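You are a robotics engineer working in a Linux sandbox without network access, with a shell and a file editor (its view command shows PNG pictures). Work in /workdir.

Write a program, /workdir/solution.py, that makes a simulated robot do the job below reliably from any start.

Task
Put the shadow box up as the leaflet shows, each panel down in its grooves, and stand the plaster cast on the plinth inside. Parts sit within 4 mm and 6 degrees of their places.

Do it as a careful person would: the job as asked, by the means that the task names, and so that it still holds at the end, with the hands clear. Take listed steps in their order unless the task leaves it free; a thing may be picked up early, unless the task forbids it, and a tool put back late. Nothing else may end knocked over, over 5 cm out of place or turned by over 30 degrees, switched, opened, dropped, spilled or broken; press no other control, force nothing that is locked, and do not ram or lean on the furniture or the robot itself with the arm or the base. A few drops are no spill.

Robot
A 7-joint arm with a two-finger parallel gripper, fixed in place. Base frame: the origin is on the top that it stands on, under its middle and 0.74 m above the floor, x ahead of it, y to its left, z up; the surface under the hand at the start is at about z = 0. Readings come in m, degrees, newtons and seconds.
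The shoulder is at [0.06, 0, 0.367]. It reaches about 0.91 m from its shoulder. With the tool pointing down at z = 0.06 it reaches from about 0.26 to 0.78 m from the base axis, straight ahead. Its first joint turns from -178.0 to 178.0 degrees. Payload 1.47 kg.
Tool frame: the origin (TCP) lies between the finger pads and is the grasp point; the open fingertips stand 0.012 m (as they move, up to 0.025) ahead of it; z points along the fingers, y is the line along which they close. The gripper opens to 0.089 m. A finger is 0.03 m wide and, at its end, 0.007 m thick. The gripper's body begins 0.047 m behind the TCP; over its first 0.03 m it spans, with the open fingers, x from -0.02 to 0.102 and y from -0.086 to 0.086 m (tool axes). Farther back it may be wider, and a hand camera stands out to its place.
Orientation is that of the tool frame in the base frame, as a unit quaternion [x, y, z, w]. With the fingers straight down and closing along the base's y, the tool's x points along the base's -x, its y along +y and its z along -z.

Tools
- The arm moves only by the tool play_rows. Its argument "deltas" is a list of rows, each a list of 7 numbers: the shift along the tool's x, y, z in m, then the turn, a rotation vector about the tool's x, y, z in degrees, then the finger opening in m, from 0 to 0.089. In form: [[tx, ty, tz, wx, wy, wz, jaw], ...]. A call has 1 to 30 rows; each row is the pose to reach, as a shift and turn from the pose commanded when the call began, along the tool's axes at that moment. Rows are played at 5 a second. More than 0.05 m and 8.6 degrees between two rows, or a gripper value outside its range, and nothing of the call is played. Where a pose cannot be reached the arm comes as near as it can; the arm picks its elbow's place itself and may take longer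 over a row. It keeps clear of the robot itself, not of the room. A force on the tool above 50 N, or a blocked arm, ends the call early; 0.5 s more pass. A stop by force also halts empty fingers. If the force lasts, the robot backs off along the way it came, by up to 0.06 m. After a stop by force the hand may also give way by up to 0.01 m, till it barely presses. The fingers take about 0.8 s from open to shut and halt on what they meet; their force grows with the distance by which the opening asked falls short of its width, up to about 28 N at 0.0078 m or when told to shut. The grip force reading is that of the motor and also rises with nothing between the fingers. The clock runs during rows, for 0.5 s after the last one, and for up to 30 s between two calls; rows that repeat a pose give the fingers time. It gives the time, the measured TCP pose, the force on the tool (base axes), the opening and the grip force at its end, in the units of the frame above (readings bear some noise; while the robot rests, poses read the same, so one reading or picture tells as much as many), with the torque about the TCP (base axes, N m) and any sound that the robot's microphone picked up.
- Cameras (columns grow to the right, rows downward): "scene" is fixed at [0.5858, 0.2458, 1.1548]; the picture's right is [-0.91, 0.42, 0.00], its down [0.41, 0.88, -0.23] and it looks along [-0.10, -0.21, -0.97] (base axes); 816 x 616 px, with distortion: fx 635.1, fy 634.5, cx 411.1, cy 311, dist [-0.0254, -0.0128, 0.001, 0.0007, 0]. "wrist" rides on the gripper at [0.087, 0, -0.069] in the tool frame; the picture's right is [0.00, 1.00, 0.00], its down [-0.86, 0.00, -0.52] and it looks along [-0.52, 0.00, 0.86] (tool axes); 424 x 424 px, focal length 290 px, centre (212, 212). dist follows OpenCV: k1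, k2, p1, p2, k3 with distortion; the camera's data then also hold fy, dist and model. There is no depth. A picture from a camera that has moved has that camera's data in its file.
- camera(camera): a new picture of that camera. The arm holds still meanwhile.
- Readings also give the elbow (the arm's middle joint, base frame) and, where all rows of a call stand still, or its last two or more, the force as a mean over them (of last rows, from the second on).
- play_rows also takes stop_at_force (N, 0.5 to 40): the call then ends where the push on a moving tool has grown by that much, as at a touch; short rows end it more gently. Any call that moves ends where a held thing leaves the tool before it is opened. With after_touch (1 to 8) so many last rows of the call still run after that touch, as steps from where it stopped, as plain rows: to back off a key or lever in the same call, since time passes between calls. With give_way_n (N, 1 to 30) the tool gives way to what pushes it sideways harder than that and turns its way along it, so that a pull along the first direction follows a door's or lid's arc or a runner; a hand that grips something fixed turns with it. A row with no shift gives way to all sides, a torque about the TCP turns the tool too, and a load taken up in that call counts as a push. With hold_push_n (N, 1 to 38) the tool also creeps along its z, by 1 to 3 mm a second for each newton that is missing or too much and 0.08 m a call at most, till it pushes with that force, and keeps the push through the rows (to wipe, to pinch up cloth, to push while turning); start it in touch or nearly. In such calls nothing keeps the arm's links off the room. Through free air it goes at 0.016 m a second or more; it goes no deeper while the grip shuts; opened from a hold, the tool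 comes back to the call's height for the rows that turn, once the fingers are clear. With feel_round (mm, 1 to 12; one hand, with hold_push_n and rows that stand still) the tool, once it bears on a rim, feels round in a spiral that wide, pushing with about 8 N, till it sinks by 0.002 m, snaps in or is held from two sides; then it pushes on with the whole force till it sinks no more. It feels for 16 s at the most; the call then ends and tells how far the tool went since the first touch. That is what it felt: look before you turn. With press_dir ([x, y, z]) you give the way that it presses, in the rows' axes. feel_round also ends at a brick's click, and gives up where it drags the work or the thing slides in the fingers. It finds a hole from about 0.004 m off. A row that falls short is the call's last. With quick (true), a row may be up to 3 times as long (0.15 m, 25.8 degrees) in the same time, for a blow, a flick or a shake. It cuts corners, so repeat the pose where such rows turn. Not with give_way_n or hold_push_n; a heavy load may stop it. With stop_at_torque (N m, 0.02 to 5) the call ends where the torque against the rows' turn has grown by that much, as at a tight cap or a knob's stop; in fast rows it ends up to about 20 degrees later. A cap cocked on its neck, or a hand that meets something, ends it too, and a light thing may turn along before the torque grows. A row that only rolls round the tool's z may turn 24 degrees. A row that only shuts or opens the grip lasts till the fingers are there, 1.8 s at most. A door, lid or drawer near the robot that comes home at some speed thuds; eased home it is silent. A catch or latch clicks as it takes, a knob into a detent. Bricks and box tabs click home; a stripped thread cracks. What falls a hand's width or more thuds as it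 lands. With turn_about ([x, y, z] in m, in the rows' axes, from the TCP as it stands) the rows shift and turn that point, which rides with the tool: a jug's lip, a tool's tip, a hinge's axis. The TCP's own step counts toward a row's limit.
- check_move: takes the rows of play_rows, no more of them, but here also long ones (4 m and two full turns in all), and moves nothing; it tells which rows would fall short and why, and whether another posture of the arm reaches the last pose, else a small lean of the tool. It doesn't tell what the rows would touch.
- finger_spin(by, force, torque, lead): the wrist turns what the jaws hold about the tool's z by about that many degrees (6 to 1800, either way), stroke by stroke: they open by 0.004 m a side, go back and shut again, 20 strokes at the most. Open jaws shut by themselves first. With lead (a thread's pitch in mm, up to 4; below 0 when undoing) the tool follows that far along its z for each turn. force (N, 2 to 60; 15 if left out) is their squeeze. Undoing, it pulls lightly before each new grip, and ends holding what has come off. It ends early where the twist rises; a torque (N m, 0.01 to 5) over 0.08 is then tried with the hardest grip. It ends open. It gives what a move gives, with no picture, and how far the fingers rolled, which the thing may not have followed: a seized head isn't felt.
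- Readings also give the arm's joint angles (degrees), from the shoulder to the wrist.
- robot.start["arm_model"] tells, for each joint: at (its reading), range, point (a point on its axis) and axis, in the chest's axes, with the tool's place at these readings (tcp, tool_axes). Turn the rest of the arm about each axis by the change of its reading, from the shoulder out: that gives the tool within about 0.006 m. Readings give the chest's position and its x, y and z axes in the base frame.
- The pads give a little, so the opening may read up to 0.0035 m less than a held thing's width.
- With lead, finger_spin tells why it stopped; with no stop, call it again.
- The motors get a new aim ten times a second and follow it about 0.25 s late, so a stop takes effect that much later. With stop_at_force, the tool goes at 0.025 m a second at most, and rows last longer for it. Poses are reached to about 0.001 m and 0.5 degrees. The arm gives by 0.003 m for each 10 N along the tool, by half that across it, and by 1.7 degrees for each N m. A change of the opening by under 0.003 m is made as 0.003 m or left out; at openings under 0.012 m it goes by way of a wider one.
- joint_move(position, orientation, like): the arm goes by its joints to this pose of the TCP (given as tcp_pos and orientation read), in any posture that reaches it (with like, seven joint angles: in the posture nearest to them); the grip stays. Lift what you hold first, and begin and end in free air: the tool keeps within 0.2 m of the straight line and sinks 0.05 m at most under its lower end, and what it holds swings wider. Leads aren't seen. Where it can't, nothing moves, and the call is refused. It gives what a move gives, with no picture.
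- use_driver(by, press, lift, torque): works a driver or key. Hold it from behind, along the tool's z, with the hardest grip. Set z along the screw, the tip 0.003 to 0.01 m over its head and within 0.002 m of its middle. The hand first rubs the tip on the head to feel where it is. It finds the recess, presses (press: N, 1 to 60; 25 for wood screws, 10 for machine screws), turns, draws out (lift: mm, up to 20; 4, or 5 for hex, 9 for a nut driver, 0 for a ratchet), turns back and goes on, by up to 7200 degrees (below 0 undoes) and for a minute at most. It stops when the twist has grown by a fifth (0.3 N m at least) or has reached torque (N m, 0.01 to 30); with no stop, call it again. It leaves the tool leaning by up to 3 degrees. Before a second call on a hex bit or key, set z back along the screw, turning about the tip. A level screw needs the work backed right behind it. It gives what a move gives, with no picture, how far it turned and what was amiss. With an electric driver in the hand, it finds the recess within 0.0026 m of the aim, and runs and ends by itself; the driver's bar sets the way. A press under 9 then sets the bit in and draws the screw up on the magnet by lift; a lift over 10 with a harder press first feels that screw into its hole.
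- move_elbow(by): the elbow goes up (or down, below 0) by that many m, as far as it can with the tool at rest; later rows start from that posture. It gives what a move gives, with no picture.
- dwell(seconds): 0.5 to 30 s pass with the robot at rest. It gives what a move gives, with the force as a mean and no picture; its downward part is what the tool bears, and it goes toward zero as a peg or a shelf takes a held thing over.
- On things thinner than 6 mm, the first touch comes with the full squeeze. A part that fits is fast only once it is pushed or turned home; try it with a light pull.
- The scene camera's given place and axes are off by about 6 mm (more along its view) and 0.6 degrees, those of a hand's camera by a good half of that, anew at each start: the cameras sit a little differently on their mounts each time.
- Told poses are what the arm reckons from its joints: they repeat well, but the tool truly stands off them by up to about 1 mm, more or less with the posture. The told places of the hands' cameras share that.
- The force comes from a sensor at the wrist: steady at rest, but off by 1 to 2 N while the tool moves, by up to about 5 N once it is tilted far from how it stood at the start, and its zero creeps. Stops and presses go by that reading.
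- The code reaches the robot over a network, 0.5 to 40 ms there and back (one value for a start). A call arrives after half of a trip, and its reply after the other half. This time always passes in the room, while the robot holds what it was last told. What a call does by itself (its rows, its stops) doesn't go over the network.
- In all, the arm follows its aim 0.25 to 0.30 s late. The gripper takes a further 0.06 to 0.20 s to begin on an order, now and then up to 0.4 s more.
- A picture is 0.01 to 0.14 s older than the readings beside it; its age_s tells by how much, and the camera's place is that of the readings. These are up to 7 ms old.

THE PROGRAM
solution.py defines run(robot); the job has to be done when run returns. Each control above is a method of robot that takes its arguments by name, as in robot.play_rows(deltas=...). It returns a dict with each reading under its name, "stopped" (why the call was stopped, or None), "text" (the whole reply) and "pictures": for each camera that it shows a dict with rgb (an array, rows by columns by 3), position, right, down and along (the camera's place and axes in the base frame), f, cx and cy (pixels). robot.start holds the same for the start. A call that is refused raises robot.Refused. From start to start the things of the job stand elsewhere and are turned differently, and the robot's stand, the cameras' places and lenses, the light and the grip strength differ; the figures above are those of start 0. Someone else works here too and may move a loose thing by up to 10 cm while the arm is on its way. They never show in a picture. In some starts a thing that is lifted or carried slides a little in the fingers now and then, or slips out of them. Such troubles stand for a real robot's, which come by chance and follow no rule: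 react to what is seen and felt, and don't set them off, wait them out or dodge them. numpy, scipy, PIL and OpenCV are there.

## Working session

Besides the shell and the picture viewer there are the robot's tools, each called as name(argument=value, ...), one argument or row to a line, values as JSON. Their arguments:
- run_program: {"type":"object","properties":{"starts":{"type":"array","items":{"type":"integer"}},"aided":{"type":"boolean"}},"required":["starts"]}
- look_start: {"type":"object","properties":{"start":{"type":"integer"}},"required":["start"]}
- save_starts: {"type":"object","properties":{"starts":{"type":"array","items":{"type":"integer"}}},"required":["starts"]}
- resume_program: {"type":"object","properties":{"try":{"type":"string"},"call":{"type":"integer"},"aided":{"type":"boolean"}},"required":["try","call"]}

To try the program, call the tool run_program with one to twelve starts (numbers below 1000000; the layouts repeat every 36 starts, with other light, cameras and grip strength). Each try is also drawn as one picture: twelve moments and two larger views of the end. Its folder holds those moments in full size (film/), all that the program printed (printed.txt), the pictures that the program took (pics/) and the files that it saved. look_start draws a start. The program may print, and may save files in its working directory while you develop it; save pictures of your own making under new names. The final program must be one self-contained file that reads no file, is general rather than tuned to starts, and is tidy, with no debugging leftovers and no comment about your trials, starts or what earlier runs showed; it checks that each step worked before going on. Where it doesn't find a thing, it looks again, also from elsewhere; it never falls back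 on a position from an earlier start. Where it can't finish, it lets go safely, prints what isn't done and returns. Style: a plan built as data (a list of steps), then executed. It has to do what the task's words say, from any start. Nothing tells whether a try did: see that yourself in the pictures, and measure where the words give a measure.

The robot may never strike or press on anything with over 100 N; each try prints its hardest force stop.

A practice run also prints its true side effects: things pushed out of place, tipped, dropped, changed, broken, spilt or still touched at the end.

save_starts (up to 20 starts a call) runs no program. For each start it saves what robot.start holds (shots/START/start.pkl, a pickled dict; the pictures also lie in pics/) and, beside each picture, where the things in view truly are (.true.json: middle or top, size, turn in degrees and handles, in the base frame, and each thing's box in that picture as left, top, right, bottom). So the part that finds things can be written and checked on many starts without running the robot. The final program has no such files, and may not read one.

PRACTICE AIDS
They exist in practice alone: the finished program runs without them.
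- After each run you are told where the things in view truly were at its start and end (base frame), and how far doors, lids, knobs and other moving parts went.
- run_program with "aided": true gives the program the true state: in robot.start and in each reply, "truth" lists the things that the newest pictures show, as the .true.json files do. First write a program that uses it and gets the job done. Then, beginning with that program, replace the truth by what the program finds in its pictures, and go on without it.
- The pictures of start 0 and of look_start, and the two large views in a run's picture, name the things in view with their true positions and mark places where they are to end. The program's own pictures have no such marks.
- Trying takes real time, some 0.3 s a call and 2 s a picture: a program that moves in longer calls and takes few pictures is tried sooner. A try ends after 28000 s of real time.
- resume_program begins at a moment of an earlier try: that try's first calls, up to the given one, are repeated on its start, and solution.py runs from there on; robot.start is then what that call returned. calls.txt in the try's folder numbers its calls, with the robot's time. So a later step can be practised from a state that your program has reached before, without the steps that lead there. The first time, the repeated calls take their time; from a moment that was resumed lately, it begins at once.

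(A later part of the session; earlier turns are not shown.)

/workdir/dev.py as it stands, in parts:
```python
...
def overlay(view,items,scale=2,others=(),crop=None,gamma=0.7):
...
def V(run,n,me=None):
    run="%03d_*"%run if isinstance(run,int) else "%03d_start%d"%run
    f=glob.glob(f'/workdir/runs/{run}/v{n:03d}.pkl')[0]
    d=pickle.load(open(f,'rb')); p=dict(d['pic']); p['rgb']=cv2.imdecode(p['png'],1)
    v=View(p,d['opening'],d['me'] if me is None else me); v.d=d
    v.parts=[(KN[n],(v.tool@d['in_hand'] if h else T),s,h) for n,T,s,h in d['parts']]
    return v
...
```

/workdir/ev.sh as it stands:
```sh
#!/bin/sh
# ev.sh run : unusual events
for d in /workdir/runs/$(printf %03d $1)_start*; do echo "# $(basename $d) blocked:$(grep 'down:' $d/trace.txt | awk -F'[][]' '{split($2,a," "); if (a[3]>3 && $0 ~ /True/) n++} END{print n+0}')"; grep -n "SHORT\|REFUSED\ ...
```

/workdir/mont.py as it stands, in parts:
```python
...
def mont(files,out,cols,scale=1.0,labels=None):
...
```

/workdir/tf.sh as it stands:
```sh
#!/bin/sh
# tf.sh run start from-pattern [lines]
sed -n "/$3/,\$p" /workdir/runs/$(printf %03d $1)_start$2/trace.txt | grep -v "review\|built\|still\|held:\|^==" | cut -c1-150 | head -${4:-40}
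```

run_program(
  starts=[229,231,234,236,237],
  aided=true,
)

```text
start 229: the program ran to its end; ended at 522 s after 336 calls; force stops 0; side effects: none; picture: runs/041_start229/film.png
truly, at the start (base frame, m): stage floor middle [0.439, 0.111, 0.014], turned 87.0 degrees; corner post middle [0.793, -0.144, 0.099], turned 130.0 degrees; corner post middle [0.693, -0.228, 0.099], turned 130.0 degrees; end post middle [0.743, -0.186, 0.099], turned 130.0 degrees; end post middle [0.643, -0.269, 0.099], turned 130.0 degrees; back panel middle [0.114, 0.343, 0.083], turned -134.0 degrees; side panel middle [0.179, 0.28, 0.083], turned -134.0 degrees; side panel middle [0.243, 0.217, 0.083], turned -134.0 degrees; tie rail middle [0.579, -0.245, 0.011], turned -133.0 degrees; tie rail middle [0.544, -0.212, 0.011], turned 41.0 degrees; roof shade middle [0.576, -0.072, 0.017], turned -140.0 degrees; turning plinth middle [0.378, 0.34, 0.017], turned 146.0 degrees; plaster cast middle [0.228, 0.443, 0.052], turned 59.0 degrees; parts board middle [0.205, 0.31, 0.014], turned 136.0 degrees; parts board middle [0.634, -0.141, 0.011], turned 130.0 degrees
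truly, at the end (base frame, m): stage floor middle [0.439, 0.111, 0.014], turned 87.0 degrees; corner post middle [0.373, 0.224, 0.096], turned -3.0 degrees; corner post middle [0.361, 0.005, 0.096], turned 87.0 degrees; end post middle [0.517, 0.217, 0.096], turned -93.0 degrees; end post middle [0.505, -0.003, 0.096], turned -93.0 degrees; back panel middle [0.366, 0.114, 0.093], turned -93.0 degrees; side panel middle [0.445, 0.22, 0.093], turned -3.0 degrees; tie rail middle [0.433, 0.001, 0.173], turned 177.0 degrees; tie rail middle [0.445, 0.221, 0.173], turned 177.0 degrees; roof shade middle [0.384, 0.114, 0.181], turned 87.0 degrees; turning plinth middle [0.452, 0.111, 0.029], turned -171.0 degrees; plaster cast middle [0.452, 0.111, 0.08], turned 141.0 degrees; parts board middle [0.209, 0.306, 0.014], turned 136.0 degrees
plinth: the plinth slipped out of the fingers

start 231: the program ran to its end; ended at 638 s after 407 calls; force stops 0; side effects: none; picture: runs/041_start231/film.png
truly, at the start (base frame, m): stage floor middle [0.315, -0.252, 0.014], turned -170.0 degrees; corner post middle [0.477, -0.635, 0.099], turned 91.0 degrees; corner post middle [0.347, -0.636, 0.099], turned 91.0 degrees; end post middle [0.412, -0.636, 0.099], turned 91.0 degrees; end post middle [0.282, -0.637, 0.099], turned 91.0 degrees; back panel middle [0.317, 0.163, 0.083], turned -176.0 degrees; side panel middle [0.324, 0.073, 0.083], turned -176.0 degrees; side panel middle [0.331, -0.016, 0.083], turned -176.0 degrees; tie rail middle [0.19, -0.584, 0.009], turned 96.0 degrees; tie rail middle [0.336, -0.524, 0.011], turned -170.0 degrees; roof shade middle [0.356, -0.442, 0.017], turned -179.0 degrees; turning plinth middle [0.497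, 0.025, 0.017], turned -32.0 degrees; plaster cast middle [0.503, 0.195, 0.052], turned -46.0 degrees; leaflet middle [-0.003, -0.391, 0.133], turned 91.0 degrees; parts board middle [0.356, -0.532, 0.011], turned 91.0 degrees
truly, at the end (base frame, m): stage floor middle [0.315, -0.252, 0.014], turned -170.0 degrees; corner post middle [0.22, -0.342, 0.096], turned 101.0 degrees; corner post middle [0.437, -0.303, 0.096], turned -170.0 degrees; end post middle [0.194, -0.201, 0.096], turned 11.0 degrees; end post middle [0.411, -0.161, 0.096], turned 11.0 degrees; back panel middle [0.329, -0.323, 0.093], turned 10.0 degrees; side panel middle [0.424, -0.233, 0.093], turned 101.0 degrees; side panel middle [0.208, -0.272, 0.093], turned 101.0 degrees; tie rail middle [0.207, -0.271, 0.173], turned 100.0 degrees; tie rail middle [0.424, -0.232, 0.173], turned 100.0 degrees; roof shade middle [0.326, -0.308, 0.181], turned -170.0 degrees; turning plinth middle [0.313, -0.24, 0.029], turned 68.0 degrees; plaster cast middle [0.314, -0.24, 0.08], turned -95.0 degrees; leaflet middle [-0.003, -0.391, 0.133], turned 91.0 degrees; parts board middle [0.356, -0.532, 0.011], turned 91.0 degrees
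back right post: the corner post slipped out of the fingers
back right post: the corner post doesn't go into its place

start 234: the program ran to its end; ended at 466 s after 277 calls; force stops 0; side effects: none; picture: runs/041_start234/film.png
truly, at the start (base frame, m): stage floor middle [0.423, 0.098, 0.014], turned 159.0 degrees; corner post middle [0.815, -0.123, 0.099], turned 133.0 degrees; corner post middle [0.72, -0.211, 0.099], turned 133.0 degrees; end post middle [0.767, -0.167, 0.099], turned 133.0 degrees; end post middle [0.672, -0.255, 0.099], turned 133.0 degrees; back panel middle [0.118, 0.365, 0.083], turned -140.0 degrees; side panel middle [0.176, 0.296, 0.083], turned -140.0 degrees; side panel middle [0.234, 0.227, 0.083], turned -140.0 degrees; tie rail middle [0.613, -0.288, 0.011], turned -41.0 degrees; tie rail middle [0.69, -0.127, 0.011], turned 10.0 degrees; roof shade middle [0.595, -0.062, 0.017], turned -137.0 degrees; turning plinth middle [0.291, 0.379, 0.017], turned 178.0 degrees; plaster cast middle [0.229, 0.463, 0.052], turned 110.0 degrees
truly, at the end (base frame, m): stage floor middle [0.423, 0.098, 0.014], turned 159.0 degrees; corner post middle [0.294, 0.071, 0.096], turned 68.0 degrees; corner post middle [0.499, -0.009, 0.096], turned 158.0 degrees; end post middle [0.347, 0.206, 0.096], turned -21.0 degrees; end post middle [0.552, 0.125, 0.096], turned -21.0 degrees; back panel middle [0.398, 0.031, 0.093], turned 158.0 degrees; side panel middle [0.321, 0.139, 0.093], turned -111.0 degrees; tie rail middle [0.32, 0.139, 0.173], turned 69.0 degrees; tie rail middle [0.526, 0.058, 0.173], turned -111.0 degrees; roof shade middle [0.404, 0.046, 0.181], turned 159.0 degrees; turning plinth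 middle [0.428, 0.109, 0.029], turned 52.0 degrees; plaster cast middle [0.427, 0.109, 0.08], turned -47.0 degrees; leaflet middle [0.383, -0.32, 0.133], turned 138.0 degrees; parts board middle [0.656, -0.128, 0.011], turned 133.0 degrees

start 236: the program ran to its end; ended at 574 s after 343 calls; force stops 0; side effects: none; picture: runs/041_start236/film.png
truly, at the start (base frame, m): stage floor middle [0.369, -0.201, 0.014], turned -176.0 degrees; corner post middle [0.484, -0.623, 0.099], turned 88.0 degrees; corner post middle [0.354, -0.62, 0.099], turned 88.0 degrees; end post middle [0.419, -0.622, 0.099], turned 88.0 degrees; end post middle [0.289, -0.618, 0.099], turned 88.0 degrees; back panel middle [0.315, 0.158, 0.083], turned 180.0 degrees; side panel middle [0.315, 0.068, 0.083], turned 180.0 degrees; side panel middle [0.315, -0.022, 0.083], turned 180.0 degrees; tie rail middle [0.373, -0.516, 0.011], turned 161.0 degrees; tie rail middle [0.2, -0.566, 0.01], turned 65.0 degrees; roof shade middle [0.369, -0.426, 0.017], turned 178.0 degrees; turning plinth middle [0.52, 0.019, 0.016], turned 53.0 degrees; plaster cast middle [0.478, 0.154, 0.052], turned 28.0 degrees; parts board middle [0.367, -0.516, 0.011], turned 88.0 degrees; leaflet middle [0.008, -0.412, 0.133], turned 86.0 degrees
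truly, at the end (base frame, m): stage floor middle [0.369, -0.201, 0.014], turned -176.0 degrees; corner post middle [0.264, -0.28, 0.096], turned 94.0 degrees; corner post middle [0.484, -0.266, 0.096], turned -176.0 degrees; end post middle [0.255, -0.136, 0.096], turned 4.0 degrees; end post middle [0.474, -0.122, 0.096], turned 4.0 degrees; back panel middle [0.374, -0.273, 0.093], turned 4.0 degrees; side panel middle [0.479, -0.195, 0.093], turned 94.0 degrees; side panel middle [0.259, -0.208, 0.093], turned 94.0 degrees; tie rail middle [0.479, -0.195, 0.173], turned -87.0 degrees; tie rail middle [0.259, -0.207, 0.173], turned -87.0 degrees; roof shade middle [0.372, -0.258, 0.181], turned -177.0 degrees; turning plinth middle [0.368, -0.189, 0.029], turned -124.0 degrees; plaster cast middle [0.368, -0.19, 0.08], turned -140.0 degrees; parts board middle [0.367, -0.516, 0.011], turned 88.0 degrees; leaflet middle [0.008, -0.412, 0.133], turned 86.0 degrees
right tie rail: the tie rail slipped out of the fingers

start 237: the program ran to its end; ended at 458 s after 282 calls; force stops 0; side effects: none; picture: runs/041_start237/film.png
truly, at the start (base frame, m): stage floor middle [0.416, 0.112, 0.014], turned -54.0 degrees; corner post middle [0.797, -0.117, 0.099], turned 137.0 degrees; corner post middle [0.709, -0.213, 0.099], turned 137.0 degrees; end post middle [0.753, -0.165, 0.099], turned 137.0 degrees; end post middle [0.665, -0.261, 0.099], turned 137.0 degrees; back panel middle [0.098, 0.36, 0.083], turned -134.0 degrees; side panel middle [0.163, 0.297, 0.083], turned -134.0 degrees; side panel middle [0.227, 0.234, 0.083], turned -134.0 degrees; tie rail middle [0.731, -0.101, 0.011], turned -129.0 degrees; tie rail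 middle [0.606, -0.167, 0.011], turned -132.0 degrees; roof shade middle [0.573, -0.074, 0.017], turned -133.0 degrees; turning plinth middle [0.335, 0.366, 0.017], turned 115.0 degrees; plaster cast middle [0.223, 0.422, 0.052], turned 47.0 degrees; leaflet middle [0.291, -0.318, 0.133], turned 133.0 degrees; parts board middle [0.639, -0.135, 0.011], turned 137.0 degrees
truly, at the end (base frame, m): stage floor middle [0.416, 0.112, 0.014], turned -54.0 degrees; corner post middle [0.539, 0.066, 0.096], turned -143.0 degrees; corner post middle [0.408, 0.244, 0.096], turned -54.0 degrees; end post middle [0.423, -0.019, 0.096], turned 126.0 degrees; end post middle [0.292, 0.158, 0.096], turned 127.0 degrees; back panel middle [0.473, 0.155, 0.093], turned 127.0 degrees; side panel middle [0.351, 0.201, 0.093], turned -143.0 degrees; side panel middle [0.482, 0.024, 0.093], turned -144.0 degrees; tie rail middle [0.351, 0.201, 0.173], turned -143.0 degrees; tie rail middle [0.482, 0.024, 0.173], turned -143.0 degrees; roof shade middle [0.461, 0.145, 0.181], turned -54.0 degrees; turning plinth middle [0.406, 0.105, 0.029], turned -17.0 degrees; plaster cast middle [0.407, 0.105, 0.08], turned 24.0 degrees
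```

```bash
cd /workdir; ./ev.sh 41; ./tf.sh 41 231 "LOST" 110
```

```text
# 041_start229 blocked:6
129:  t238 v35 LOST: time_s: 237.9; tcp_pos: [0.4525, 0.1099, 0.0894]; orientation: [0.995
130:plinth: the plinth slipped out of the fingers
242:  t445 v64 WIDER: share 0.46 sup 299 [ 0.63 -0.98 -0.01 -0. -0. -0.46]
# 041_start231 blocked:13
55:  t112 v18 LOST: time_s: 112.1; tcp_pos: [0.443, -0.5905, 0.3636]; orientation: [0.981,
56:back right post: the corner post slipped out of the fingers
132:back right post: the corner post doesn't go into its place
260:  t446 v62 SLID: True [ 0.41 0.29 -1.25 0.01 -0.17 -0.05]
# 041_start234 blocked:0
# 041_start236 blocked:1
179:  t368 v49 SLID: True [ 8.26 0.07 29.32 0.22 0.45 0.05]
186:  t387 v50 SLID: True [-27.26 0.02 14.61 0.72 6.81 -0.54]
193:  t404 v51 SLID: True [20.26 -0.15 4.35 0.73 -4.35 0.04]
200:  t423 v52 SLID: True [25.02 -0.13 1.53 0.72 2.21 -0.01]
237:  t500 v62 LOST: time_s: 499.7; tcp_pos: [0.1998, -0.5674, 0.0617]; orientation: [0.84
238:right tie rail: the tie rail slipped out of the fingers
# 041_start237 blocked:1
  t112 v18 LOST: time_s: 112.1; tcp_pos: [0.443, -0.5905, 0.3636]; orientation: [0.981, 0.002, 0.193, 0.0]; force: [-0.4, 0.5, 0.5]; wrist_torque: [-0
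back right post: the corner post slipped out of the fingers
  t120 v21 find: corner post 1.0367 [ 452.28 -447.28 36.78 -5.87 116.63 133.53]
  t120 v21    fit: share 0.75 sup 147 [ 454.71 -448.45 33.28 -4.05 117.63 132.11]
  t120 v21 choose: 11.9070 [ 0. 20.78 -18. 90.73 90.73 -52.38] 0.0400 True
  t129 v22 pick: share 0.79 sup 241 [ 0.52 0.71 10.81 -0.15 0.06 0.13]
  t131 v23 pick: share 0.83 sup 352 [-0.01 -0.1 0.21 0.11 0.04 -0.56]
  t136 v23 grip: 0.0240 [-0.3, 0.6, 0.4]
  t138 v23 lift: 0.0240 0.8000
  t141 v24 TRUTH: corner post [ 0.06  0.21 -1.23] 0
  t141 v24 slid: share 0.90 sup 87 [ 3.42 0.36 -1.71 -0.38 -1.03 -0.43] 43 41
  t144 v24 down: [-0.67 -0.19 20.25] [-0.4, 0.6, -0.4] False
  t146 v24 down: [-0.66 -0.39 11.56] [-0.8, 0.9, 0.6] True
  t148 v25 TRUTH: corner post [-0.02 -0.8   0.87] 1
  t148 v25 slid: share 0.95 sup 88 [-0.02 -0.08 2.58 1.01 1.27 0.78] 48 36
  t152 v25 down: [-0.25 -0.83 19.94] [-0.3, 0.3, -0.3] False
  t153 v25 down: [-0.39 -0.86 12.58] [-0.3, 0.4, 0.6] True
  t155 v26 TRUTH: corner post [0.42 0.22 0.26] 0
  t155 v26 slid: share 0.94 sup 88 [ 1.48 -0.17 0.89 -0.72 -0.02 -0.36] 48 45
  t159 v26 down: [-0.17 -0.31 19.67] [-0.7, 0.5, -0.4] False
  t160 v26 down: [-0.23 -0.42 12.57] [-0.4, 0.6, 0.7] True
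  t162 v27 TRUTH: corner post [ 1.12 -0.39  0.55] 0
  t162 v27 slid: share 0.89 sup 87 [ 4.04 0.42 -0.33 0.82 -1.37 0.31] 43 40
  t166 v27 down: [-0.74 -0.1  19.73] [-0.3, 0.6, -0.5] False
  t168 v27 down: [-0.67 -0.04 11.59] [-0.6, 0.8, 0.6] True
  t169 v28 TRUTH: corner post [-0.13 -0.06  1.49] 1
  t169 v28 slid: share 0.94 sup 88 [-0.26 -0.34 2.68 -0.24 1.41 0.11] 48 38
  t173 v28 down: [-0.05 -0.74 19.83] [-0.2, 0.6, -0.5] False
  t175 v28 down: [-0.19 -0.57 12.76] [-0.4, 0.6, 0.7] True
  t177 v29 TRUTH: corner post [1.12 0.3  0.25] 0
  t177 v29 slid: share 0.93 sup 86 [ 1.09 -0.16 0.85 -0.78 0.15 -0.42] 45 44
  t180 v29 down: [-0.77 -0.41 19.99] [-0.5, 0.4, -0.6] False
  t182 v29 down: [-0.57 -0.71 12.69] [-0.5, 0.7, 0.5] True
  t184 v30 TRUTH: corner post [ 0.77 -0.11  0.91] 0
  t184 v30 slid: share 0.88 sup 86 [ 4.13 0.39 -0.48 0.84 -1.53 0.34] 41 38
  t187 v30 down: [ 0.26 -0.1  19.89] [-0.6, 0.8, -0.4] False
  t189 v30 down: [-0.17  0.26 11.74] [-0.6, 0.9, 1.0] True
  t191 v31 TRUTH: corner post [-0.05 -0.26  0.8 ] 1
  t191 v31 slid: share 0.93 sup 88 [-0.12 -0.22 2.5 0. 1.32 0.18] 47 34
  t194 v31 down: [-0.6  -0.67 19.75] [-0.4, 0.5, 0.0] False
  t196 v31 down: [-0.32 -0.37 12.79] [-0.4, 0.9, 0.5] True
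  t198 v32 TRUTH: corner post [ 0.52 -0.25  0.99] 0
  t198 v32 slid: share 0.93 sup 88 [ 1.24 -0.03 0.74 -0.13 0.03 -0.06] 47 44
  t201 v32 down: [-0.32 -0.42 19.67] [-0.3, 0.5, -0.4] False
  t203 v32 down: [-0.09 -0.45 12.53] [-0.2, 0.9, 0.8] True
back right post: the corner post doesn't go into its place
  t211 v32 set down: [-1.45 -0.    0.3 ]
  t215 v32 choose: 11.0268 [ 0. 20.78 -18. 90.73 90.73 -52.38] 0.0400 True
  t219 v33 pick: share 0.89 sup 152 [ 0.1 -2.72 -1.29 0.24 1. 1.68]
  t222 v34 pick: share 0.82 sup 277 [ 0.04 1.19 0.22 -0.55 -0. -1.05]
  t226 v34 grip: 0.0240 [0.3, 0.4, 0.3]
  t228 v34 lift: 0.0240 0.6000
  t231 v35 TRUTH: corner post [ 1.04  0.77 -1.62] 1
  t231 v35 slid: share 0.91 sup 88 [ 3.98 0.38 -2.29 0.28 -1.28 0.47] 45 40
  t234 v35 down: [ 0.41  0.87 19.52] [-0.1, 0.9, -0.5] False
  t236 v35 down: [ 0.41  0.17 11.42] [-0.5, 1.0, 0.8] True
  t238 v36 TRUTH: corner post [ 0.68 -0.15  1.55] 1
  t238 v36 slid: share 0.94 sup 86 [ 0.02 -0.12 2.67 0.34 1.55 0.31] 46 37
  t242 v36 down: [-0.37 -0.13 19.57] [-0.3, 0.8, -0.5] False
  t244 v36 down: [0.1  1.17 6.28] [-0.9, 1.9, -0.5] False
  t245 v36 down: [-0.43  1.12 -1.15] [-1.0, 2.0, 1.0] True
  t248 v37 pick: share 0.92 sup 107 [-0.23 -1.45 -1.19 0.16 -0.01 -0.01]
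  t248 v37 choose: 0.0010 [ 0. 0. -20. 127.28 127.28 0. ] 0.0400 True
  t253 v38 pick: share 0.89 sup 186 [ 0.43 -1.21 -0.06 0.23 0.27 -88.06]
  t253 v38 choose: 0.0002 [ 0. 0. -20. 127.28 127.28 0. ] 0.0400 True
  t258 v39 pick: share 0.83 sup 267 [-0.08 -0.27 0.31 0.03 -0.39 -1.13]
  t260 v39 choose: 0.0027 [ 0. 0. -20. 180. 0. 0.] 0.0400 True
  t266 v40 pick: share 0.85 sup 113 [ 0.33 -0.51 -0.23 0.1 0.11 91.61]
  t266 v40 choose: 0.0013 [ 0. 0. -20. 127.28 127.28 0. ] 0.0400 True
  t272 v41 pick: share 0.81 sup 192 [ 0.27 0.49 -0.88 0.02 0.03 -0.84]
  t274 v42 pick: share 0.75 sup 305 [ 0.17 0.05 0.01 0.14 0. -0.44]
  t280 v42 grip: 0.0240 [0.1, 1.0, 0.6]
  t281 v42 lift: 0.0240 0.6000
  t291 v43 TRUTH: end post [-0.73 -0.95 -0.57] 0
  t291 v43 slid: share 0.59 sup 151 [ 7.19 -0.82 -4.06 0.31 2.37 0.08] 29 54
  t294 v43 down: [ 0.5   0.32 19.85] [0.2, 1.2, 0.1] False
  t296 v43 down: [0.1  0.32 5.95] [-0.2, 1.1, -0.3] False
  t297 v43 down: [ 0.94 -0.24  0.04] [0.2, 0.7, 0.5] True
  t300 v44 pick: share 0.90 sup 87 [-0.12 -0.02 -0.37 0.15 0.05 -0.1 ]
  t300 v44 choose: 1.3183 [ 0. 0. -20. -0. -158. -0.] 0.0400 True
  t308 v45 pick: share 0.93 sup 56 [-0.13 0.15 -0.83 0.11 -0.3 -0.35]
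  t310 v46 pick: share 0.90 sup 130 [ 0.17 -0.04 -0.25 0.16 0.22 -0.13]
  t316 v46 grip: 0.0240 [0.2, 0.6, 1.2]
  t317 v46 lift: 0.0240 0.6000
  t324 v47 TRUTH: end post [-0.17 -1.37  0.41] 0
  t324 v47 slid: share 0.63 sup 125 [ 5.4 1.37 -2.74 -1.51 3.62 0.55] 29 38
  t327 v47 down: [-0.51 -0.63 20.1 ] [0.0, 1.1, 0.3] False
  t329 v47 down: [-0.25  0.17  6.  ] [0.2, 1.3, 0.0] False
  t330 v47 down: [-0.13 -0.21 -0.2 ] [0.0, 1.4, 0.8] True
  t333 v48 pick: share 0.83 sup 63 [-0.41 -0.03 -0.57 -0.02 -0.02 0.4 ]
  t333 v48 choose: 3.1367 [ 0. 0. 2. 180. 0. 0.] 0.0740 True
  t344 v49 pick: share 0.69 sup 162 [-1.22 -0.55 0.24 0.46 -2.86 -0.14]
  t346 v50 pick: share 0.64 sup 326 [ 1.11 0.34 1.22 0.24 2.48 -0. ]
  t350 v50 grip: 0.0580 [0.1, 0.8, 0.9]
  t352 v50 lift: 0.0580 0.3000
  t358 v51 TRUTH: turning plinth [-0.4  -0.04  0.4 ] 0
  t358 v51 slid: share 0.38 sup 161 [ 2.85 -1.29 -3.39 -0.03 2.82 -0.92] -3 52
  t362 v51 down: [ 0.38  0.04 14.8 ] [-0.1, 0.7, 0.3] False
  t364 v51 down: [ 0.28 -0.16  0.8 ] [-0.1, 0.8, 0.1] False
  t365 v51 down: [ 0.05 -0.15 -0.5 ] [0.1, 0.9, 0.3] True
  t368 v52 pick: share 0.64 sup 128 [-2.35 0.24 -2.3 0.21 -0.49 -0. ]
  t368 v52 choose: 0.3474 [ 0. 0. -38. 180. 0. 0.] 0.0615 True
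  t375 v53 pick: share 0.89 sup 100 [ 1.13 -1.97 -0.74 1.23 0.36 -0.02]
  t377 v54 pick: share 0.86 sup 241 [ 0.05 0.07 -0.01 -0.02 0.05 0. ]
  t383 v54 grip: 0.0444 [-0.1, 1.2, 0.7]
  t384 v54 lift: 0.0444 1.3000
  t391 v55 TRUTH: plaster cast [0.34 0.84 1.12] 0
  t391 v55 slid: share 0.33 sup 167 [18.17 0.74 43.95 -0.34 -0.93 1.25] -12 56
  t391 v55 plinth: share 0.78 sup 91 [0.01 0.12]
  t396 v55 down: [-0.04 -0.66 11.59] [-0.2, 1.2, -0.1] False
```

View /workdir/runs/041_start231/film.png

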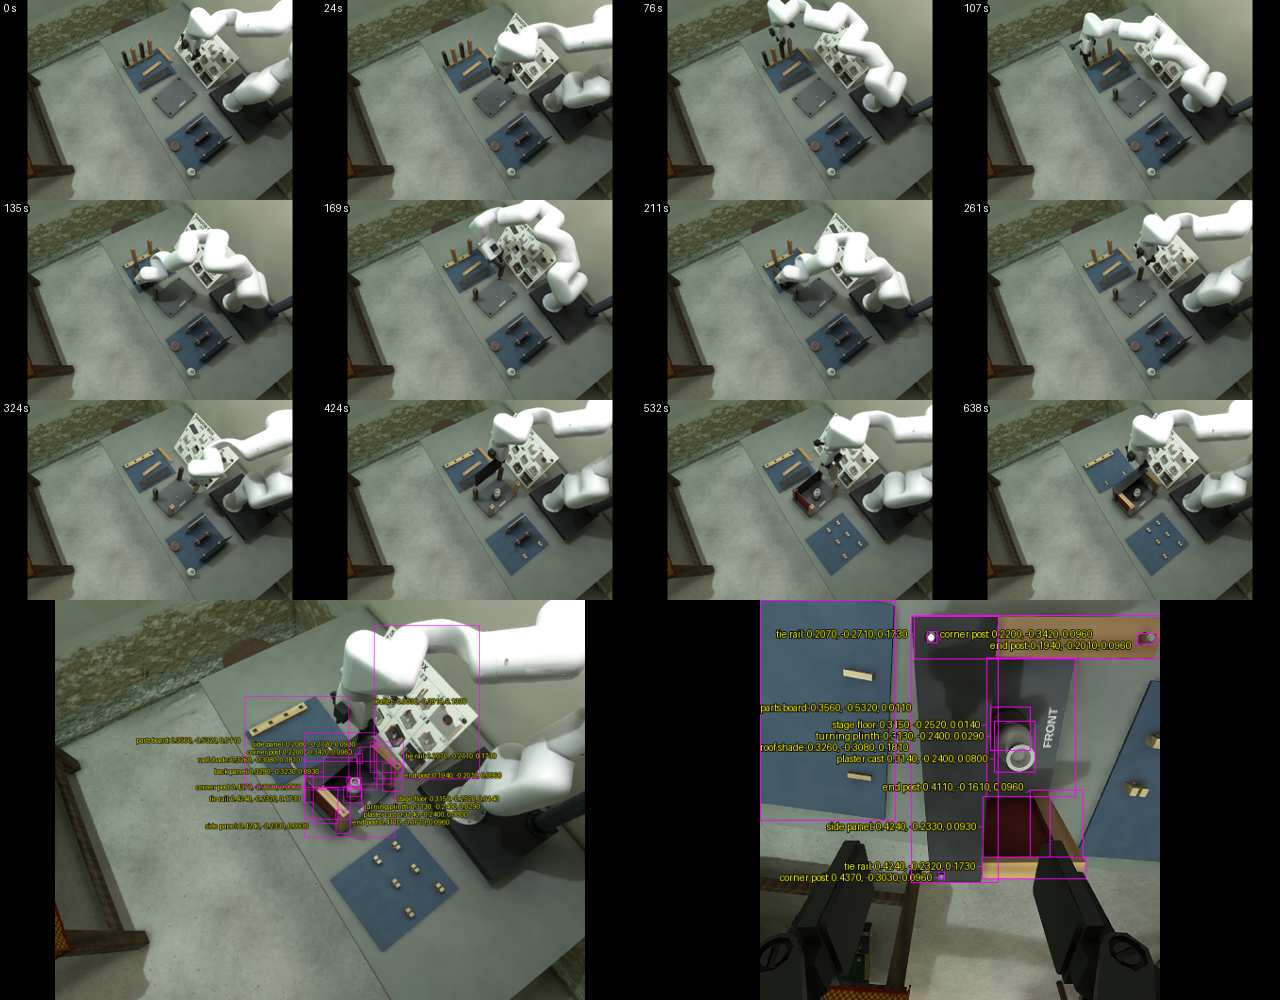

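```bash
cd /workdir; ./tf.sh 41 229 "== plinth" 60; echo; ./tf.sh 41 236 "== white panel" 50
```

```text
  t188 v29 choose: 1.4370 [ 0. 0. 2. 180. 0. 0.] 0.0740 True
  t196 v30 pick: share 0.76 sup 159 [-0.33 -0.47 -0.09 0.48 0.21 -0.02]
  t198 v31 pick: share 0.66 sup 329 [-0.11 0.28 -0.45 0.15 0.05 0.01]
  t203 v31 grip: 0.0580 [0.1, 0.4, 0.1]
  t204 v31 lift: 0.0580 0.2000
  t210 v32 TRUTH: turning plinth [ 0.17 -0.52 13.08] 4
  t210 v32 slid: share 0.69 sup 158 [ 0.25 0.3 12.89 -3.3 -0.43 0.97] 47 -35
  t214 v32 down: [ 0.05  0.24 14.55] [0.1, 0.2, -0.5] False
  t215 v32 down: [0.05 0.14 7.95] [-0.4, 0.0, 0.0] True
  t217 v33 TRUTH: turning plinth [ 0.4  -1.32  1.7 ] 1
  t217 v33 slid: share 0.71 sup 157 [ 0.1 0.04 1.3 -0.06 -0.14 -0.9 ] 49 24
  t221 v33 down: [-0.11 -0.34 14.97] [-0.2, 0.2, -0.4] False
  t222 v33 down: [-0.18 -0.05  8.07] [-0.4, 0.6, -0.4] True
  t224 v34 TRUTH: turning plinth [-0.55 -0.85  1.43] 1
  t224 v34 slid: share 0.72 sup 157 [ 0.15 0.07 1.23 0.01 -0.53 0.43] 50 27
  t228 v34 down: [ 0.36  0.14 15.  ] [0.0, 0.4, -0.4] False
  t230 v34 down: [-0.04  0.34  8.  ] [-0.3, 0.6, 0.0] True
  t232 v35 TRUTH: turning plinth [-0.03 -1.48  1.37] 1
  t232 v35 slid: share 0.72 sup 156 [-0.04 0.13 1.37 0.07 -0.17 -1.46] 50 24
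  t235 v35 down: [ 0.13 -0.16 15.17] [0.0, 0.3, -0.5] False
  t237 v35 down: [ 0.03 -0.06  8.67] [0.4, 0.3, 0.0] True
  t238 v35 LOST: time_s: 237.9; tcp_pos: [0.4525, 0.1099, 0.0894]; orientation: [0.995, 0.099, 0.007, -0.03]; force: [0.0, 0.5, -0.5]; wrist_torque: [
plinth: the plinth slipped out of the fingers
  t244 v38 find: plinth 1.8828 [458.95 107.34 46.1 2.35 2.35 -2.18]
  t244 v38    fit: share 0.54 sup 123 [460.1 105.14 47.54 5.09 4.9 2.47]
  t244 v38 choose: 1.6397 [ 0. 0. 2. 180. 0. 0.] 0.0740 True
  t251 v39 pick: share 0.66 sup 269 [-0.3 -0.23 0.37 2.75 8.11 5.03]
  t255 v40 pick: share 0.66 sup 423 [ 0. -0.07 0.04 -0.59 0.12 3.08]
  t257 v41 pick: share 0.69 sup 558 [ 0.14 -0.12 -0.71 0.94 0.86 -0. ]
  t262 v41 grip: 0.0576 [0.3, 0.2, 0.0]
  t263 v41 lift: 0.0576 0.6000
  t266 v42 TRUTH: turning plinth [-0.17 -0.24 -0.47] 1
  t266 v42 slid: share 0.72 sup 159 [ 0.05 0.39 -0.33 -0.6 -1.12 1.18] 51 50
  t270 v42 down: [ 0.03  0.08 15.1 ] [0.0, 0.1, -0.4] False
  t272 v42 down: [-0.17 -0.02  0.7 ] [-0.6, 0.3, -0.1] False
  t273 v42 down: [-0.18  0.03  0.3 ] [-0.3, 0.3, 0.3] True
  t276 v43 pick: share 0.83 sup 128 [ 0.05 0.11 -0.02 -0.02 -0.17 -0. ]
  t276 v43 choose: 0.0425 [ 0. 0. -38. 0. 180. 0.] 0.0615 True
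  t282 v44 pick: share 0.85 sup 102 [-1. 2.04 -1.34 -1.1 -1.35 -0.51]
  t284 v45 pick: share 0.78 sup 243 [-0.1 0.23 0.2 -0.02 0.05 -0. ]
  t290 v45 grip: 0.0456 [-0.1, 0.3, -0.1]
  t292 v45 lift: 0.0456 1.0000
  t302 v46 TRUTH: plaster cast [-0.86 -0.44  0.43] 0
  t302 v46 slid: share 0.75 sup 154 [ 0.35 0.46 -0.35 -0.27 -0.3 -0.42] 54 53
  t302 v46 plinth: share 0.69 sup 89 [ 0.11 -0.18]
  t307 v46 down: [ 0.23  0.19 11.49] [-0.2, 0.2, -1.0] False
  t309 v46 down: [0.64 0.44 0.19] [-0.1, 0.5, -0.1] True
  t312 v47 pick: share 0.83 sup 119 [ 0.42 -0.77 0.35 -0.15 -0.12 0. ]
  t312 v47 choose: 0.0224 [ 48. 0. -30. 180. 0. 0.] 0.0280 True
  t316 v48 pick: share 0.45 sup 168 [-2.55 -1.42 0.03 -1.35 -0.02 -0.6 ]
  t318 v49 pick: share 0.41 sup 348 [-0.19 0.2 -0.01 -0.44 0. -0.01]
  t324 v49 grip: 0.0040 [-1.3, 1.7, -0.1]
  t325 v49 lift: 0.0040 0.6000
  t330 v50 TRUTH: back panel [4.26 0.46 0.26] 0
  t330 v50 slid: share 0.75 sup 138 [ 4.03 0.64 -0.2 0.17 0. -0.06] 48 46
  t335 v50 down: [ -0.06   0.25 155.91] [-0.2, 0.1, -0.8] False
  t337 v50 down: [ -0.5    0.15 141.71] [-0.2, -0.2, -1.1] False
  t344 v50 down: [-0.7  -0.05 -0.69] [0.2, -0.7, 1.4] True
  t347 v51 pick: share 0.71 sup 134 [ 0. 0.45 -0. 0.02 -0. -0.21]
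  t347 v51 choose: 0.0464 [ 10. 0. -30. 180. 0. 0.] 0.0280 True

  t350 v46 choose: 1.4419 [ 25. 0. -30. 180. 0. 0.] 0.0280 True
  t355 v47 pick: share 0.59 sup 129 [-0.58 0.85 -0.01 -0.45 -0. -0.17]
  t357 v48 pick: share 0.59 sup 274 [ 0.53 -0.18 0.02 0.05 0. 0.1 ]
  t363 v48 grip: 0.0040 [-0.5, 0.1, -1.0]
  t364 v48 lift: 0.0040 -0.4000
  t368 v49 TRUTH: side panel [ 6.04 -0.78 31.42] 0
  t368 v49 slid: share 0.77 sup 97 [ 8.01 0.07 29.85 0.22 0.26 0.05] 36 24
  t368 v49 SLID: True [ 8.26 0.07 29.32 0.22 0.45 0.05]
  t368 v49 berth: 1.5250 [ 170.81 -371.89 149. -0. -0. -100. ] 534
  t376 v49 set down: [ 0.01  0.47 30.69]
  t381 v49 shifted: 0.0040
  t387 v50 TRUTH: side panel [24.12 22.26 43.14] 19
  t387 v50 slid: share 0.52 sup 116 [-27.26 0.02 14.61 0.72 6.81 -0.54] 14 -1
  t387 v50 SLID: True [-27.26 0.02 14.61 0.72 6.81 -0.54]
  t387 v50 berth: 1.5641 [ 189.62 -346.93 149. 0. 0. -80. ] 534
  t393 v50 set down: [-0.34 -0.14 46.37]
  t399 v50 shifted: 0.0040
  t404 v51 TRUTH: side panel [38.55 -0.96  0.45] 0
  t404 v51 slid: share 0.75 sup 143 [20.26 -0.15 4.35 0.73 -4.35 0.04] 50 38
  t404 v51 SLID: True [20.26 -0.15 4.35 0.73 -4.35 0.04]
  t404 v51 berth: 1.5603 [ 189.35 -346.52 149. 0. 0. -80. ] 538
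  t413 v51 set down: [-0.03  0.06  0.22]
  t418 v51 shifted: 0.0040
  t423 v52 TRUTH: side panel [23.42 -0.93 -0.2 ] 0
  t423 v52 slid: share 0.75 sup 169 [25.02 -0.13 1.53 0.72 2.21 -0.01] 59 33
  t423 v52 SLID: True [25.02 -0.13 1.53 0.72 2.21 -0.01]
  t423 v52 berth: 1.5599 [ 189.33 -346.78 149. 0. 0. -80. ] 540
  t432 v52 set down: [ 0.26  0.12 -0.36]
  t437 v52 shifted: 0.0040
  t442 v53 TRUTH: side panel [ 8.3  -0.04 -0.43] 0
  t442 v53 slid: share 0.81 sup 141 [ 9.68 0.15 0.62 0.15 1.21 -0.02] 57 26
  t446 v53 down: [  0.55  -0.48 155.92] [-0.3, -0.5, -0.9] False
  t448 v53 down: [  0.18  -0.36 142.32] [-0.5, -0.1, -1.1] False
  t455 v53 down: [ 0.36 -0.92 -0.98] [-0.1, -0.9, -1.3] True
  t457 v54 pick: share 0.68 sup 92 [-0. 0.12 -0. -0.01 -0. 0.63]
  t457 v54 choose: 0.0014 [ 0. 0. 17. 180. 0. 0.] 0.0360 True
  t462 v55 pick: share 0.97 sup 171 [-0.33 -0.88 -0.94 -0.04 0.1 0.04]
  t464 v56 pick: share 0.84 sup 345 [-0.06 -0.25 0.81 -0.53 -0.2 0.01]
  t469 v57 grip: 0.0239 [0.0, -0.3, -0.5]
  t470 v57 lift: 0.0239 0.3000
  t476 v58 TRUTH: tie rail [-0.87 -0.49 -0.04] 0
  t476 v58 slid: share 0.87 sup 137 [-0.61 0.32 0.7 0.4 -0.25 -0.03] 65 64
  t479 v58 down: [ 0.41  0.48 25.81] [-0.1, -0.8, -0.7] False
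  t481 v58 down: [ 0.33  0.28 11.11] [-0.3, -0.4, -0.9] False
  t483 v58 down: [ 0.21  0.98 -0.69] [-0.1, -0.1, 0.6] True
  t486 v59 pick: share 0.96 sup 154 [-0.05 0.45 -0.62 0.02 0.1 -0.06]
  t486 v59 choose: 0.0745 [ 0. 0. 17. 180. 0. 0.] 0.0360 True
  t492 v60 pick: share 0.96 sup 169 [ 0.3 -0.41 -1.79 -2.06 0.63 0.07]
  t494 v61 pick: share 0.93 sup 341 [ 0.02 0.05 0.07 -1.5 -0.05 -0.02]
  t498 v62 grip: 0.0243 [0.2, 0.0, 0.4]
```

```bash
cd /workdir; sed -n 60,120p dev.py; grep -l feel_round *.py; cat lg.py; cat mont.py
```

```text
    f=glob.glob(f'/workdir/runs/{run}/v{n:03d}.pkl')[0]
    d=pickle.load(open(f,'rb')); p=dict(d['pic']); p['rgb']=cv2.imdecode(p['png'],1)
    v=View(p,d['opening'],d['me'] if me is None else me); v.d=d
    v.parts=[(KN[n],(v.tool@d['in_hand'] if h else T),s,h) for n,T,s,h in d['parts']]
    return v
def dataset(run,s):
    me=pickle.load(open(f'/workdir/runs/{run:03d}_start{s}/me.pkl','rb'))
    return [V((run,s),n,me) for n in range(10)]
def true_parts(s):
    from tr import truth
    T=truth(s%36); out=[]
    back=[np.array(t['centre']) for t in T if t['name']=='back panel'][0]
    for t in T:
        c=np.array(t['centre'])
        k={'stage floor':FLOOR,'corner post':CORNER_POST,'end post':END_POST,'back panel':BACK_PANEL,'tie rail':RAIL,'roof shade':ROOF,'turning plinth':PLINTH,'plaster cast':CAST}.get(t['name'])
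        if t['name']=='side panel': k=RED_PANEL if np.linalg.norm(c-back)<0.13 else WHITE_PANEL
        if k is None: continue
        top=k.skin[:,2].max()+(0.009 if k is FLOOR else 0)
        out.append((k,upright(c,t['yaw'])@shift(z=t['size'][2]/2-top),t['tilt']))
    return out
SETS=[37,39,40,41,44,48,50,53,56,59,62,69]

def LOG(run):
    f=open(glob.glob('/workdir/runs/%03d_start%d/log.pkl'%run)[0],'rb'); out=[]
    while True:
        try: out.append(pickle.load(f))
        except EOFError: return out
def joint_dims(make,x0,groups,leeway,widths=(2.5,1.5,1.0,0.7,0.7),sig=1.0):
    """groups: [(views,T,others)], shared dims"""
    x=np.array(x0,float); Ts=[g[1] for g in groups]; n=len(x); G=len(groups)
    for w in widths:
      for it in range(2):
        H=np.diag(np.r_[np.tile(leeway,G),np.broadcast_to(sig,n)]**-2.); b=np.zeros(len(H)); b[6*G:]=-(x-x0)/np.broadcast_to(sig,n)**2
        sh=make(x); alts=[make(x+0.002*np.eye(n)[k]) for k in range(n)]; sh_=[]
        for g,(views,_,others) in enumerate(groups):
          T=Ts[g]; a_=b_=0
          for v in views:
            e=Edges(v,sh,T,others,max(4,round(3*w)))
            if not len(e.points): continue
            eye=apply(inv(T),v.camera[:3,3]); L=apply(inv(T),e.points)
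            off,J=e.linearise(np.eye(4),T); pk,m=e.match(off,w); a_+=(m*e.weights).sum(); b_+=e.weights.sum()
            A=np.zeros((len(off),len(H))); A[:,6*g:6*g+6]=J[:,:6]
            for k,a in enumerate(alts):
                Q=a.edges(eye)[0]; d=(Q[cKDTree(Q).query(L)[1]]-L)/0.002; d[np.linalg.norm(d,axis=1)>0.003]=0
                A[:,6*G+k]=(J[:,:3]*d).sum(1)
            W=m*e.weights/0.5; H+=A.T@(A*W[:,None]); b+=A.T@(W*(pk-off))
          sh_.append(a_/max(b_,1e-9))
        s=np.linalg.solve(H,b); x=x+s[6*G:]; Ts=[T@twist(s[6*g:6*g+6]) for g,T in enumerate(Ts)]
    return x,Ts,np.array(sh_)
def vnums(run,step,tag):
    t=open('/workdir/runs/%03d_start%d/trace.txt'%run).read().split('== '+step)[1].split('\n== ')[0]
    return sorted({int(l.split()[1][1:]) for l in t.split('\n') if ' '+tag+':' in l})
class _R: pass
def job_at(run,n):
    from tr import start
    r=_R(); r.start=start(0); v=V(run,n); j=Job(r); b=j.bench; b.parts=[]; b.fixtures=[]; b.grey=v.d['grey']; b.boards=v.d.get('boards',[]); j.arm.mount_error[:]=v.mount_error
    for k,T,s,h in v.parts:
        if k is FLOOR: b.floor.pose=T
        elif k is LEAFLET: b.leaflet.pose=T
        elif k in KIT: b.parts.append(Thing(k,T))
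        else: b.fixtures.append(Thing(k,T))
exp1.py
import sys
from dev import *
r=(int(sys.argv[1]),int(sys.argv[2])); a,b=float(sys.argv[3]),float(sys.argv[4])
for n2,k2,x2 in LOG(r):
    if a<=x2['time_s']<=b:
        print(n2[:5],x2['time_s'],np.array(x2['tcp_pos'])*1000//1,Rotation.from_quat(x2['orientation']).as_matrix()[:,2],np.array(x2['joint angles']).astype(int),x2['opening'],x2['force'],str(x2['stopped'])[:30],len(k2.get('deltas',[])))
import sys,cv2,numpy as np
def mont(files,out,cols,scale=1.0,labels=None):
    ims=[]
    for i,f in enumerate(files):
        im=cv2.imread(f) if isinstance(f,str) else f.copy()
        if scale!=1: im=cv2.resize(im,None,fx=scale,fy=scale,interpolation=cv2.INTER_AREA if scale<1 else cv2.INTER_CUBIC)
        cv2.putText(im,str(labels[i] if labels else i),(5,20),0,0.7,(0,255,255),2)
        ims.append(im)
    h=max(i.shape[0] for i in ims); w=max(i.shape[1] for i in ims)
    rows=(len(ims)+cols-1)//cols
    M=np.zeros((rows*h,cols*w,3),np.uint8)
    for i,im in enumerate(ims):
        M[i//cols*h:i//cols*h+im.shape[0],i%cols*w:i%cols*w+im.shape[1]]=im
    cv2.imwrite(out,M)
if __name__=='__main__':
    mont(sys.argv[4:],sys.argv[1],int(sys.argv[2]),float(sys.argv[3]))
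```

```bash
cd /workdir; export OMP_NUM_THREADS=1 OPENBLAS_NUM_THREADS=1; python - <<EOF
from dev import *
ims=[]
for n in (48,49,50,51,52,53):
    v=V((41,236),n); ims.append(overlay(v,[(k.shape,T) for k,T,s,h in v.parts if h],scale=1))
mont(ims,'tmp/m.png',3)
EOF
python lg.py 41 236 357 405
```

```text
play_ 357.1 [338. -26. 189.] [-0.01  0.03 -1.  ] [ -6 -23   0 164   2  38  -7] 0.0279 [-0.3, -0.4, -0.6] None 3
play_ 358.1 [339. -26. 189.] [-0.01  0.03 -1.  ] [ -6 -23   0 164   2  38  -8] 0.0279 [-0.8, 0.0, -0.7] None 1
play_ 361.3 [339. -24. 126.] [-0.01  0.03 -1.  ] [ -5  -8   0 166   3  22  -8] 0.0279 [-0.6, 0.0, -1.0] None 13
play_ 362.6 [339. -24. 126.] [-0.01  0.03 -1.  ] [ -5  -8   0 166   4  22  -9] 0.004 [-0.5, 0.1, -1.0] None 2
play_ 363.9 [339. -24. 157.] [-0.    0.03 -1.  ] [ -5 -16   0 166   3  30  -8] 0.004 [0.0, 0.2, -0.3] None 4
play_ 368.1 [ 301. -231.  324.] [-0.    0.01 -1.  ] [-38 -26  -4 142  -2  64  44] 0.004 [-0.4, -0.3, -0.8] None 17
play_ 373.9 [ 168. -388.  179.] [ 0.  0. -1.] [-49   2 -24 142   1  35  24] 0.004 [0.1, -0.7, -1.0] None 16
play_ 375.9 [ 168. -388.  149.] [-0.  0. -1.] [-49   7 -24 142   5  30  21] 0.004 [-0.9, 0.5, 0.2] stopped in row 8: the force on 16
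play_ 377.0 [ 168. -388.  149.] [-0.  0. -1.] [-49   7 -24 142   5  30  21] 0.016 [-0.8, 0.3, -1.0] None 2
play_ 378.1 [ 167. -388.  128.] [-0.  0. -1.] [-50  11 -22 142   9  27  18] 0.016 [-0.1, -0.4, -0.5] None 3
play_ 379.1 [ 169. -381.  119.] [-0.  0. -1.] [-50  11 -22 144  10  25  18] 0.016 [-0.3, 0.1, -0.4] None 2
play_ 379.8 [ 169. -381.  119.] [-0.  0. -1.] [-50  11 -22 144  10  25  18] 0.016 [-0.5, 0.2, -0.4] None 1
play_ 381.1 [ 169. -381.  119.] [-0.  0. -1.] [-50  11 -22 144  10  25  18] 0.004 [-0.6, 0.1, -0.5] None 2
play_ 382.4 [ 169. -381.  148.] [-0.  0. -1.] [-48   6 -24 144   5  30  22] 0.004 [-0.4, 0.0, -1.4] None 4
play_ 386.6 [ 299. -216.  326.] [-0. -0. -1.] [-36 -29  -5 144  -3  64  47] 0.0051 [-1.4, -0.9, 1.9] None 17
play_ 391.8 [ 194. -371.  179.] [-0.  0. -1.] [-42   0 -27 143   0  35   9] 0.004 [-0.1, 0.0, -1.3] None 15
play_ 393.3 [ 194. -371.  165.] [-0.  0. -1.] [-42   3 -27 143   2  33   8] 0.004 [-0.4, -0.6, -0.1] stopped in row 5: the force on 17
play_ 394.6 [ 194. -371.  165.] [-0.  0. -1.] [-42   3 -27 144   2  33   8] 0.016 [-0.1, -0.2, -0.7] None 2
play_ 396.1 [ 194. -371.  129.] [-0.  0. -1.] [-43   9 -25 144   9  27   3] 0.016 [0.0, -0.3, -0.8] None 5
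play_ 397.0 [ 191. -356.  119.] [-0.  0. -1.] [-42   9 -25 147  10  24   3] 0.016 [-0.3, 0.2, -0.5] None 2
play_ 397.8 [ 191. -357.  119.] [-0.  0. -1.] [-42   9 -25 147  10  24   3] 0.016 [-0.5, 0.2, -0.5] None 1
play_ 399.1 [ 191. -357.  119.] [-0.  0. -1.] [-42   9 -25 147  10  24   3] 0.004 [0.0, -1.0, 0.6] None 2
play_ 400.4 [ 191. -356.  149.] [-0.  0. -1.] [-41   3 -27 147   3  29   8] 0.004 [0.0, -0.3, -0.8] None 4
play_ 404.3 [ 299. -216.  325.] [ 0.  0. -1.] [-34 -29  -6 144  -3  64  47] 0.004 [-0.6, -0.2, -1.4] None 15
```

View /workdir/tmp/m.png

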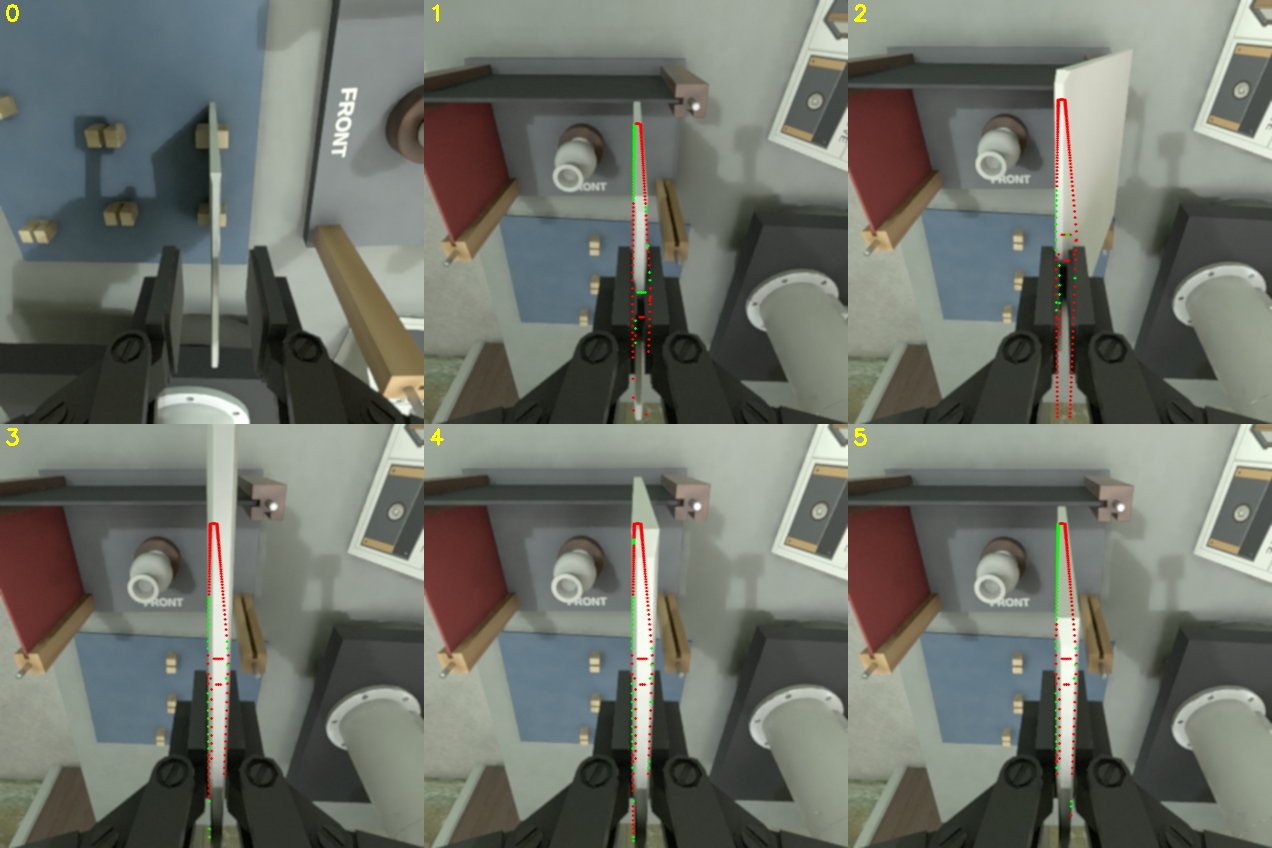

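```bash
cd /workdir; grep -n -B8 -A8 feel_round exp1.py | cut -c1-200; grep -il "spiral\|felt\|feel" runs/*/printed.txt | head; for r in runs/0[34]*_start*; do awk -F'[][]' '/^==/{h=$0} {split($2,a," "); if ($0 ~ /down:/ && a[3]>3 && $0 ~ /True/) print h}' $r/trace.txt 2>/dev/null | uniq -c; done | awk '{n=$1; $1=""; c[$0]++; s[$0]+=n} END{for(k in c) print k, c[k], s[k]}'; ls -d runs/0[34]*_start* | wc -l
```

```text
24-        s=arm.glide(shift(z=-.003)@g@inv(H),.015,stop_at_force=6); f=arm.rest()
25-        print((dx,dy),t0,'->',tip(arm.tool),s,f,arm.state['wrist_torque'])
26-        arm.glide(shift(z=.018)@g@inv(H),.04)
27-    v=look(arm,'a3'); r=fit([v],sh,v.tool@H,spread((3,.5,3),(.3,2,.3)),axes=v.tool); H=inv(v.tool)@r.pose; print('inhand',untwist(H@G)/U,r.share)
28-    r=fit([v],floor_shape(),F,spread((2,2,.5),(.05,.05,.5)),[(sh,v.tool@H)]); F=r.pose; print('floor',show(F),r.share)
29-    goal=F@shift(-.11,.072,.150)
30-    g=goal@shift(2*MM,1.5*MM)
31-    arm.glide(shift(z=.018)@g@inv(H),.04); s=arm.glide(shift(z=-.003)@g@inv(H),.015,stop_at_force=4); print(s,tip(arm.tool))
32:    arm.play(np.zeros((3,6)),hold_push_n=8,feel_round=4); print(arm.state['text'],tip(arm.tool))
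33-    arm.set_jaw(.045); arm.glide(shift(z=.07)@arm.tool); v=look(arm,'a4')
34-    r=fit([v],sh,goal,spread((1,1,1),(.5,.5,1))); print('post',untwist(inv(goal)@r.pose)/U,r.share)
35-    r=fit([v],floor_shape(),F,spread((2,2,.5),(.05,.05,.5)),[(sh,goal)]); F=r.pose; print('floor',show(F),r.share)
 1 1
 == left tie rail 2 5
 == roof shade 2 2
 == back panel 6 11
 == back right post 2 11
 == white panel 4 11
 == plinth 8 29
 == plaster cast 2 4
 == red panel 3 3
 == back left post 1 1
 == right tie rail 2 2
44
```

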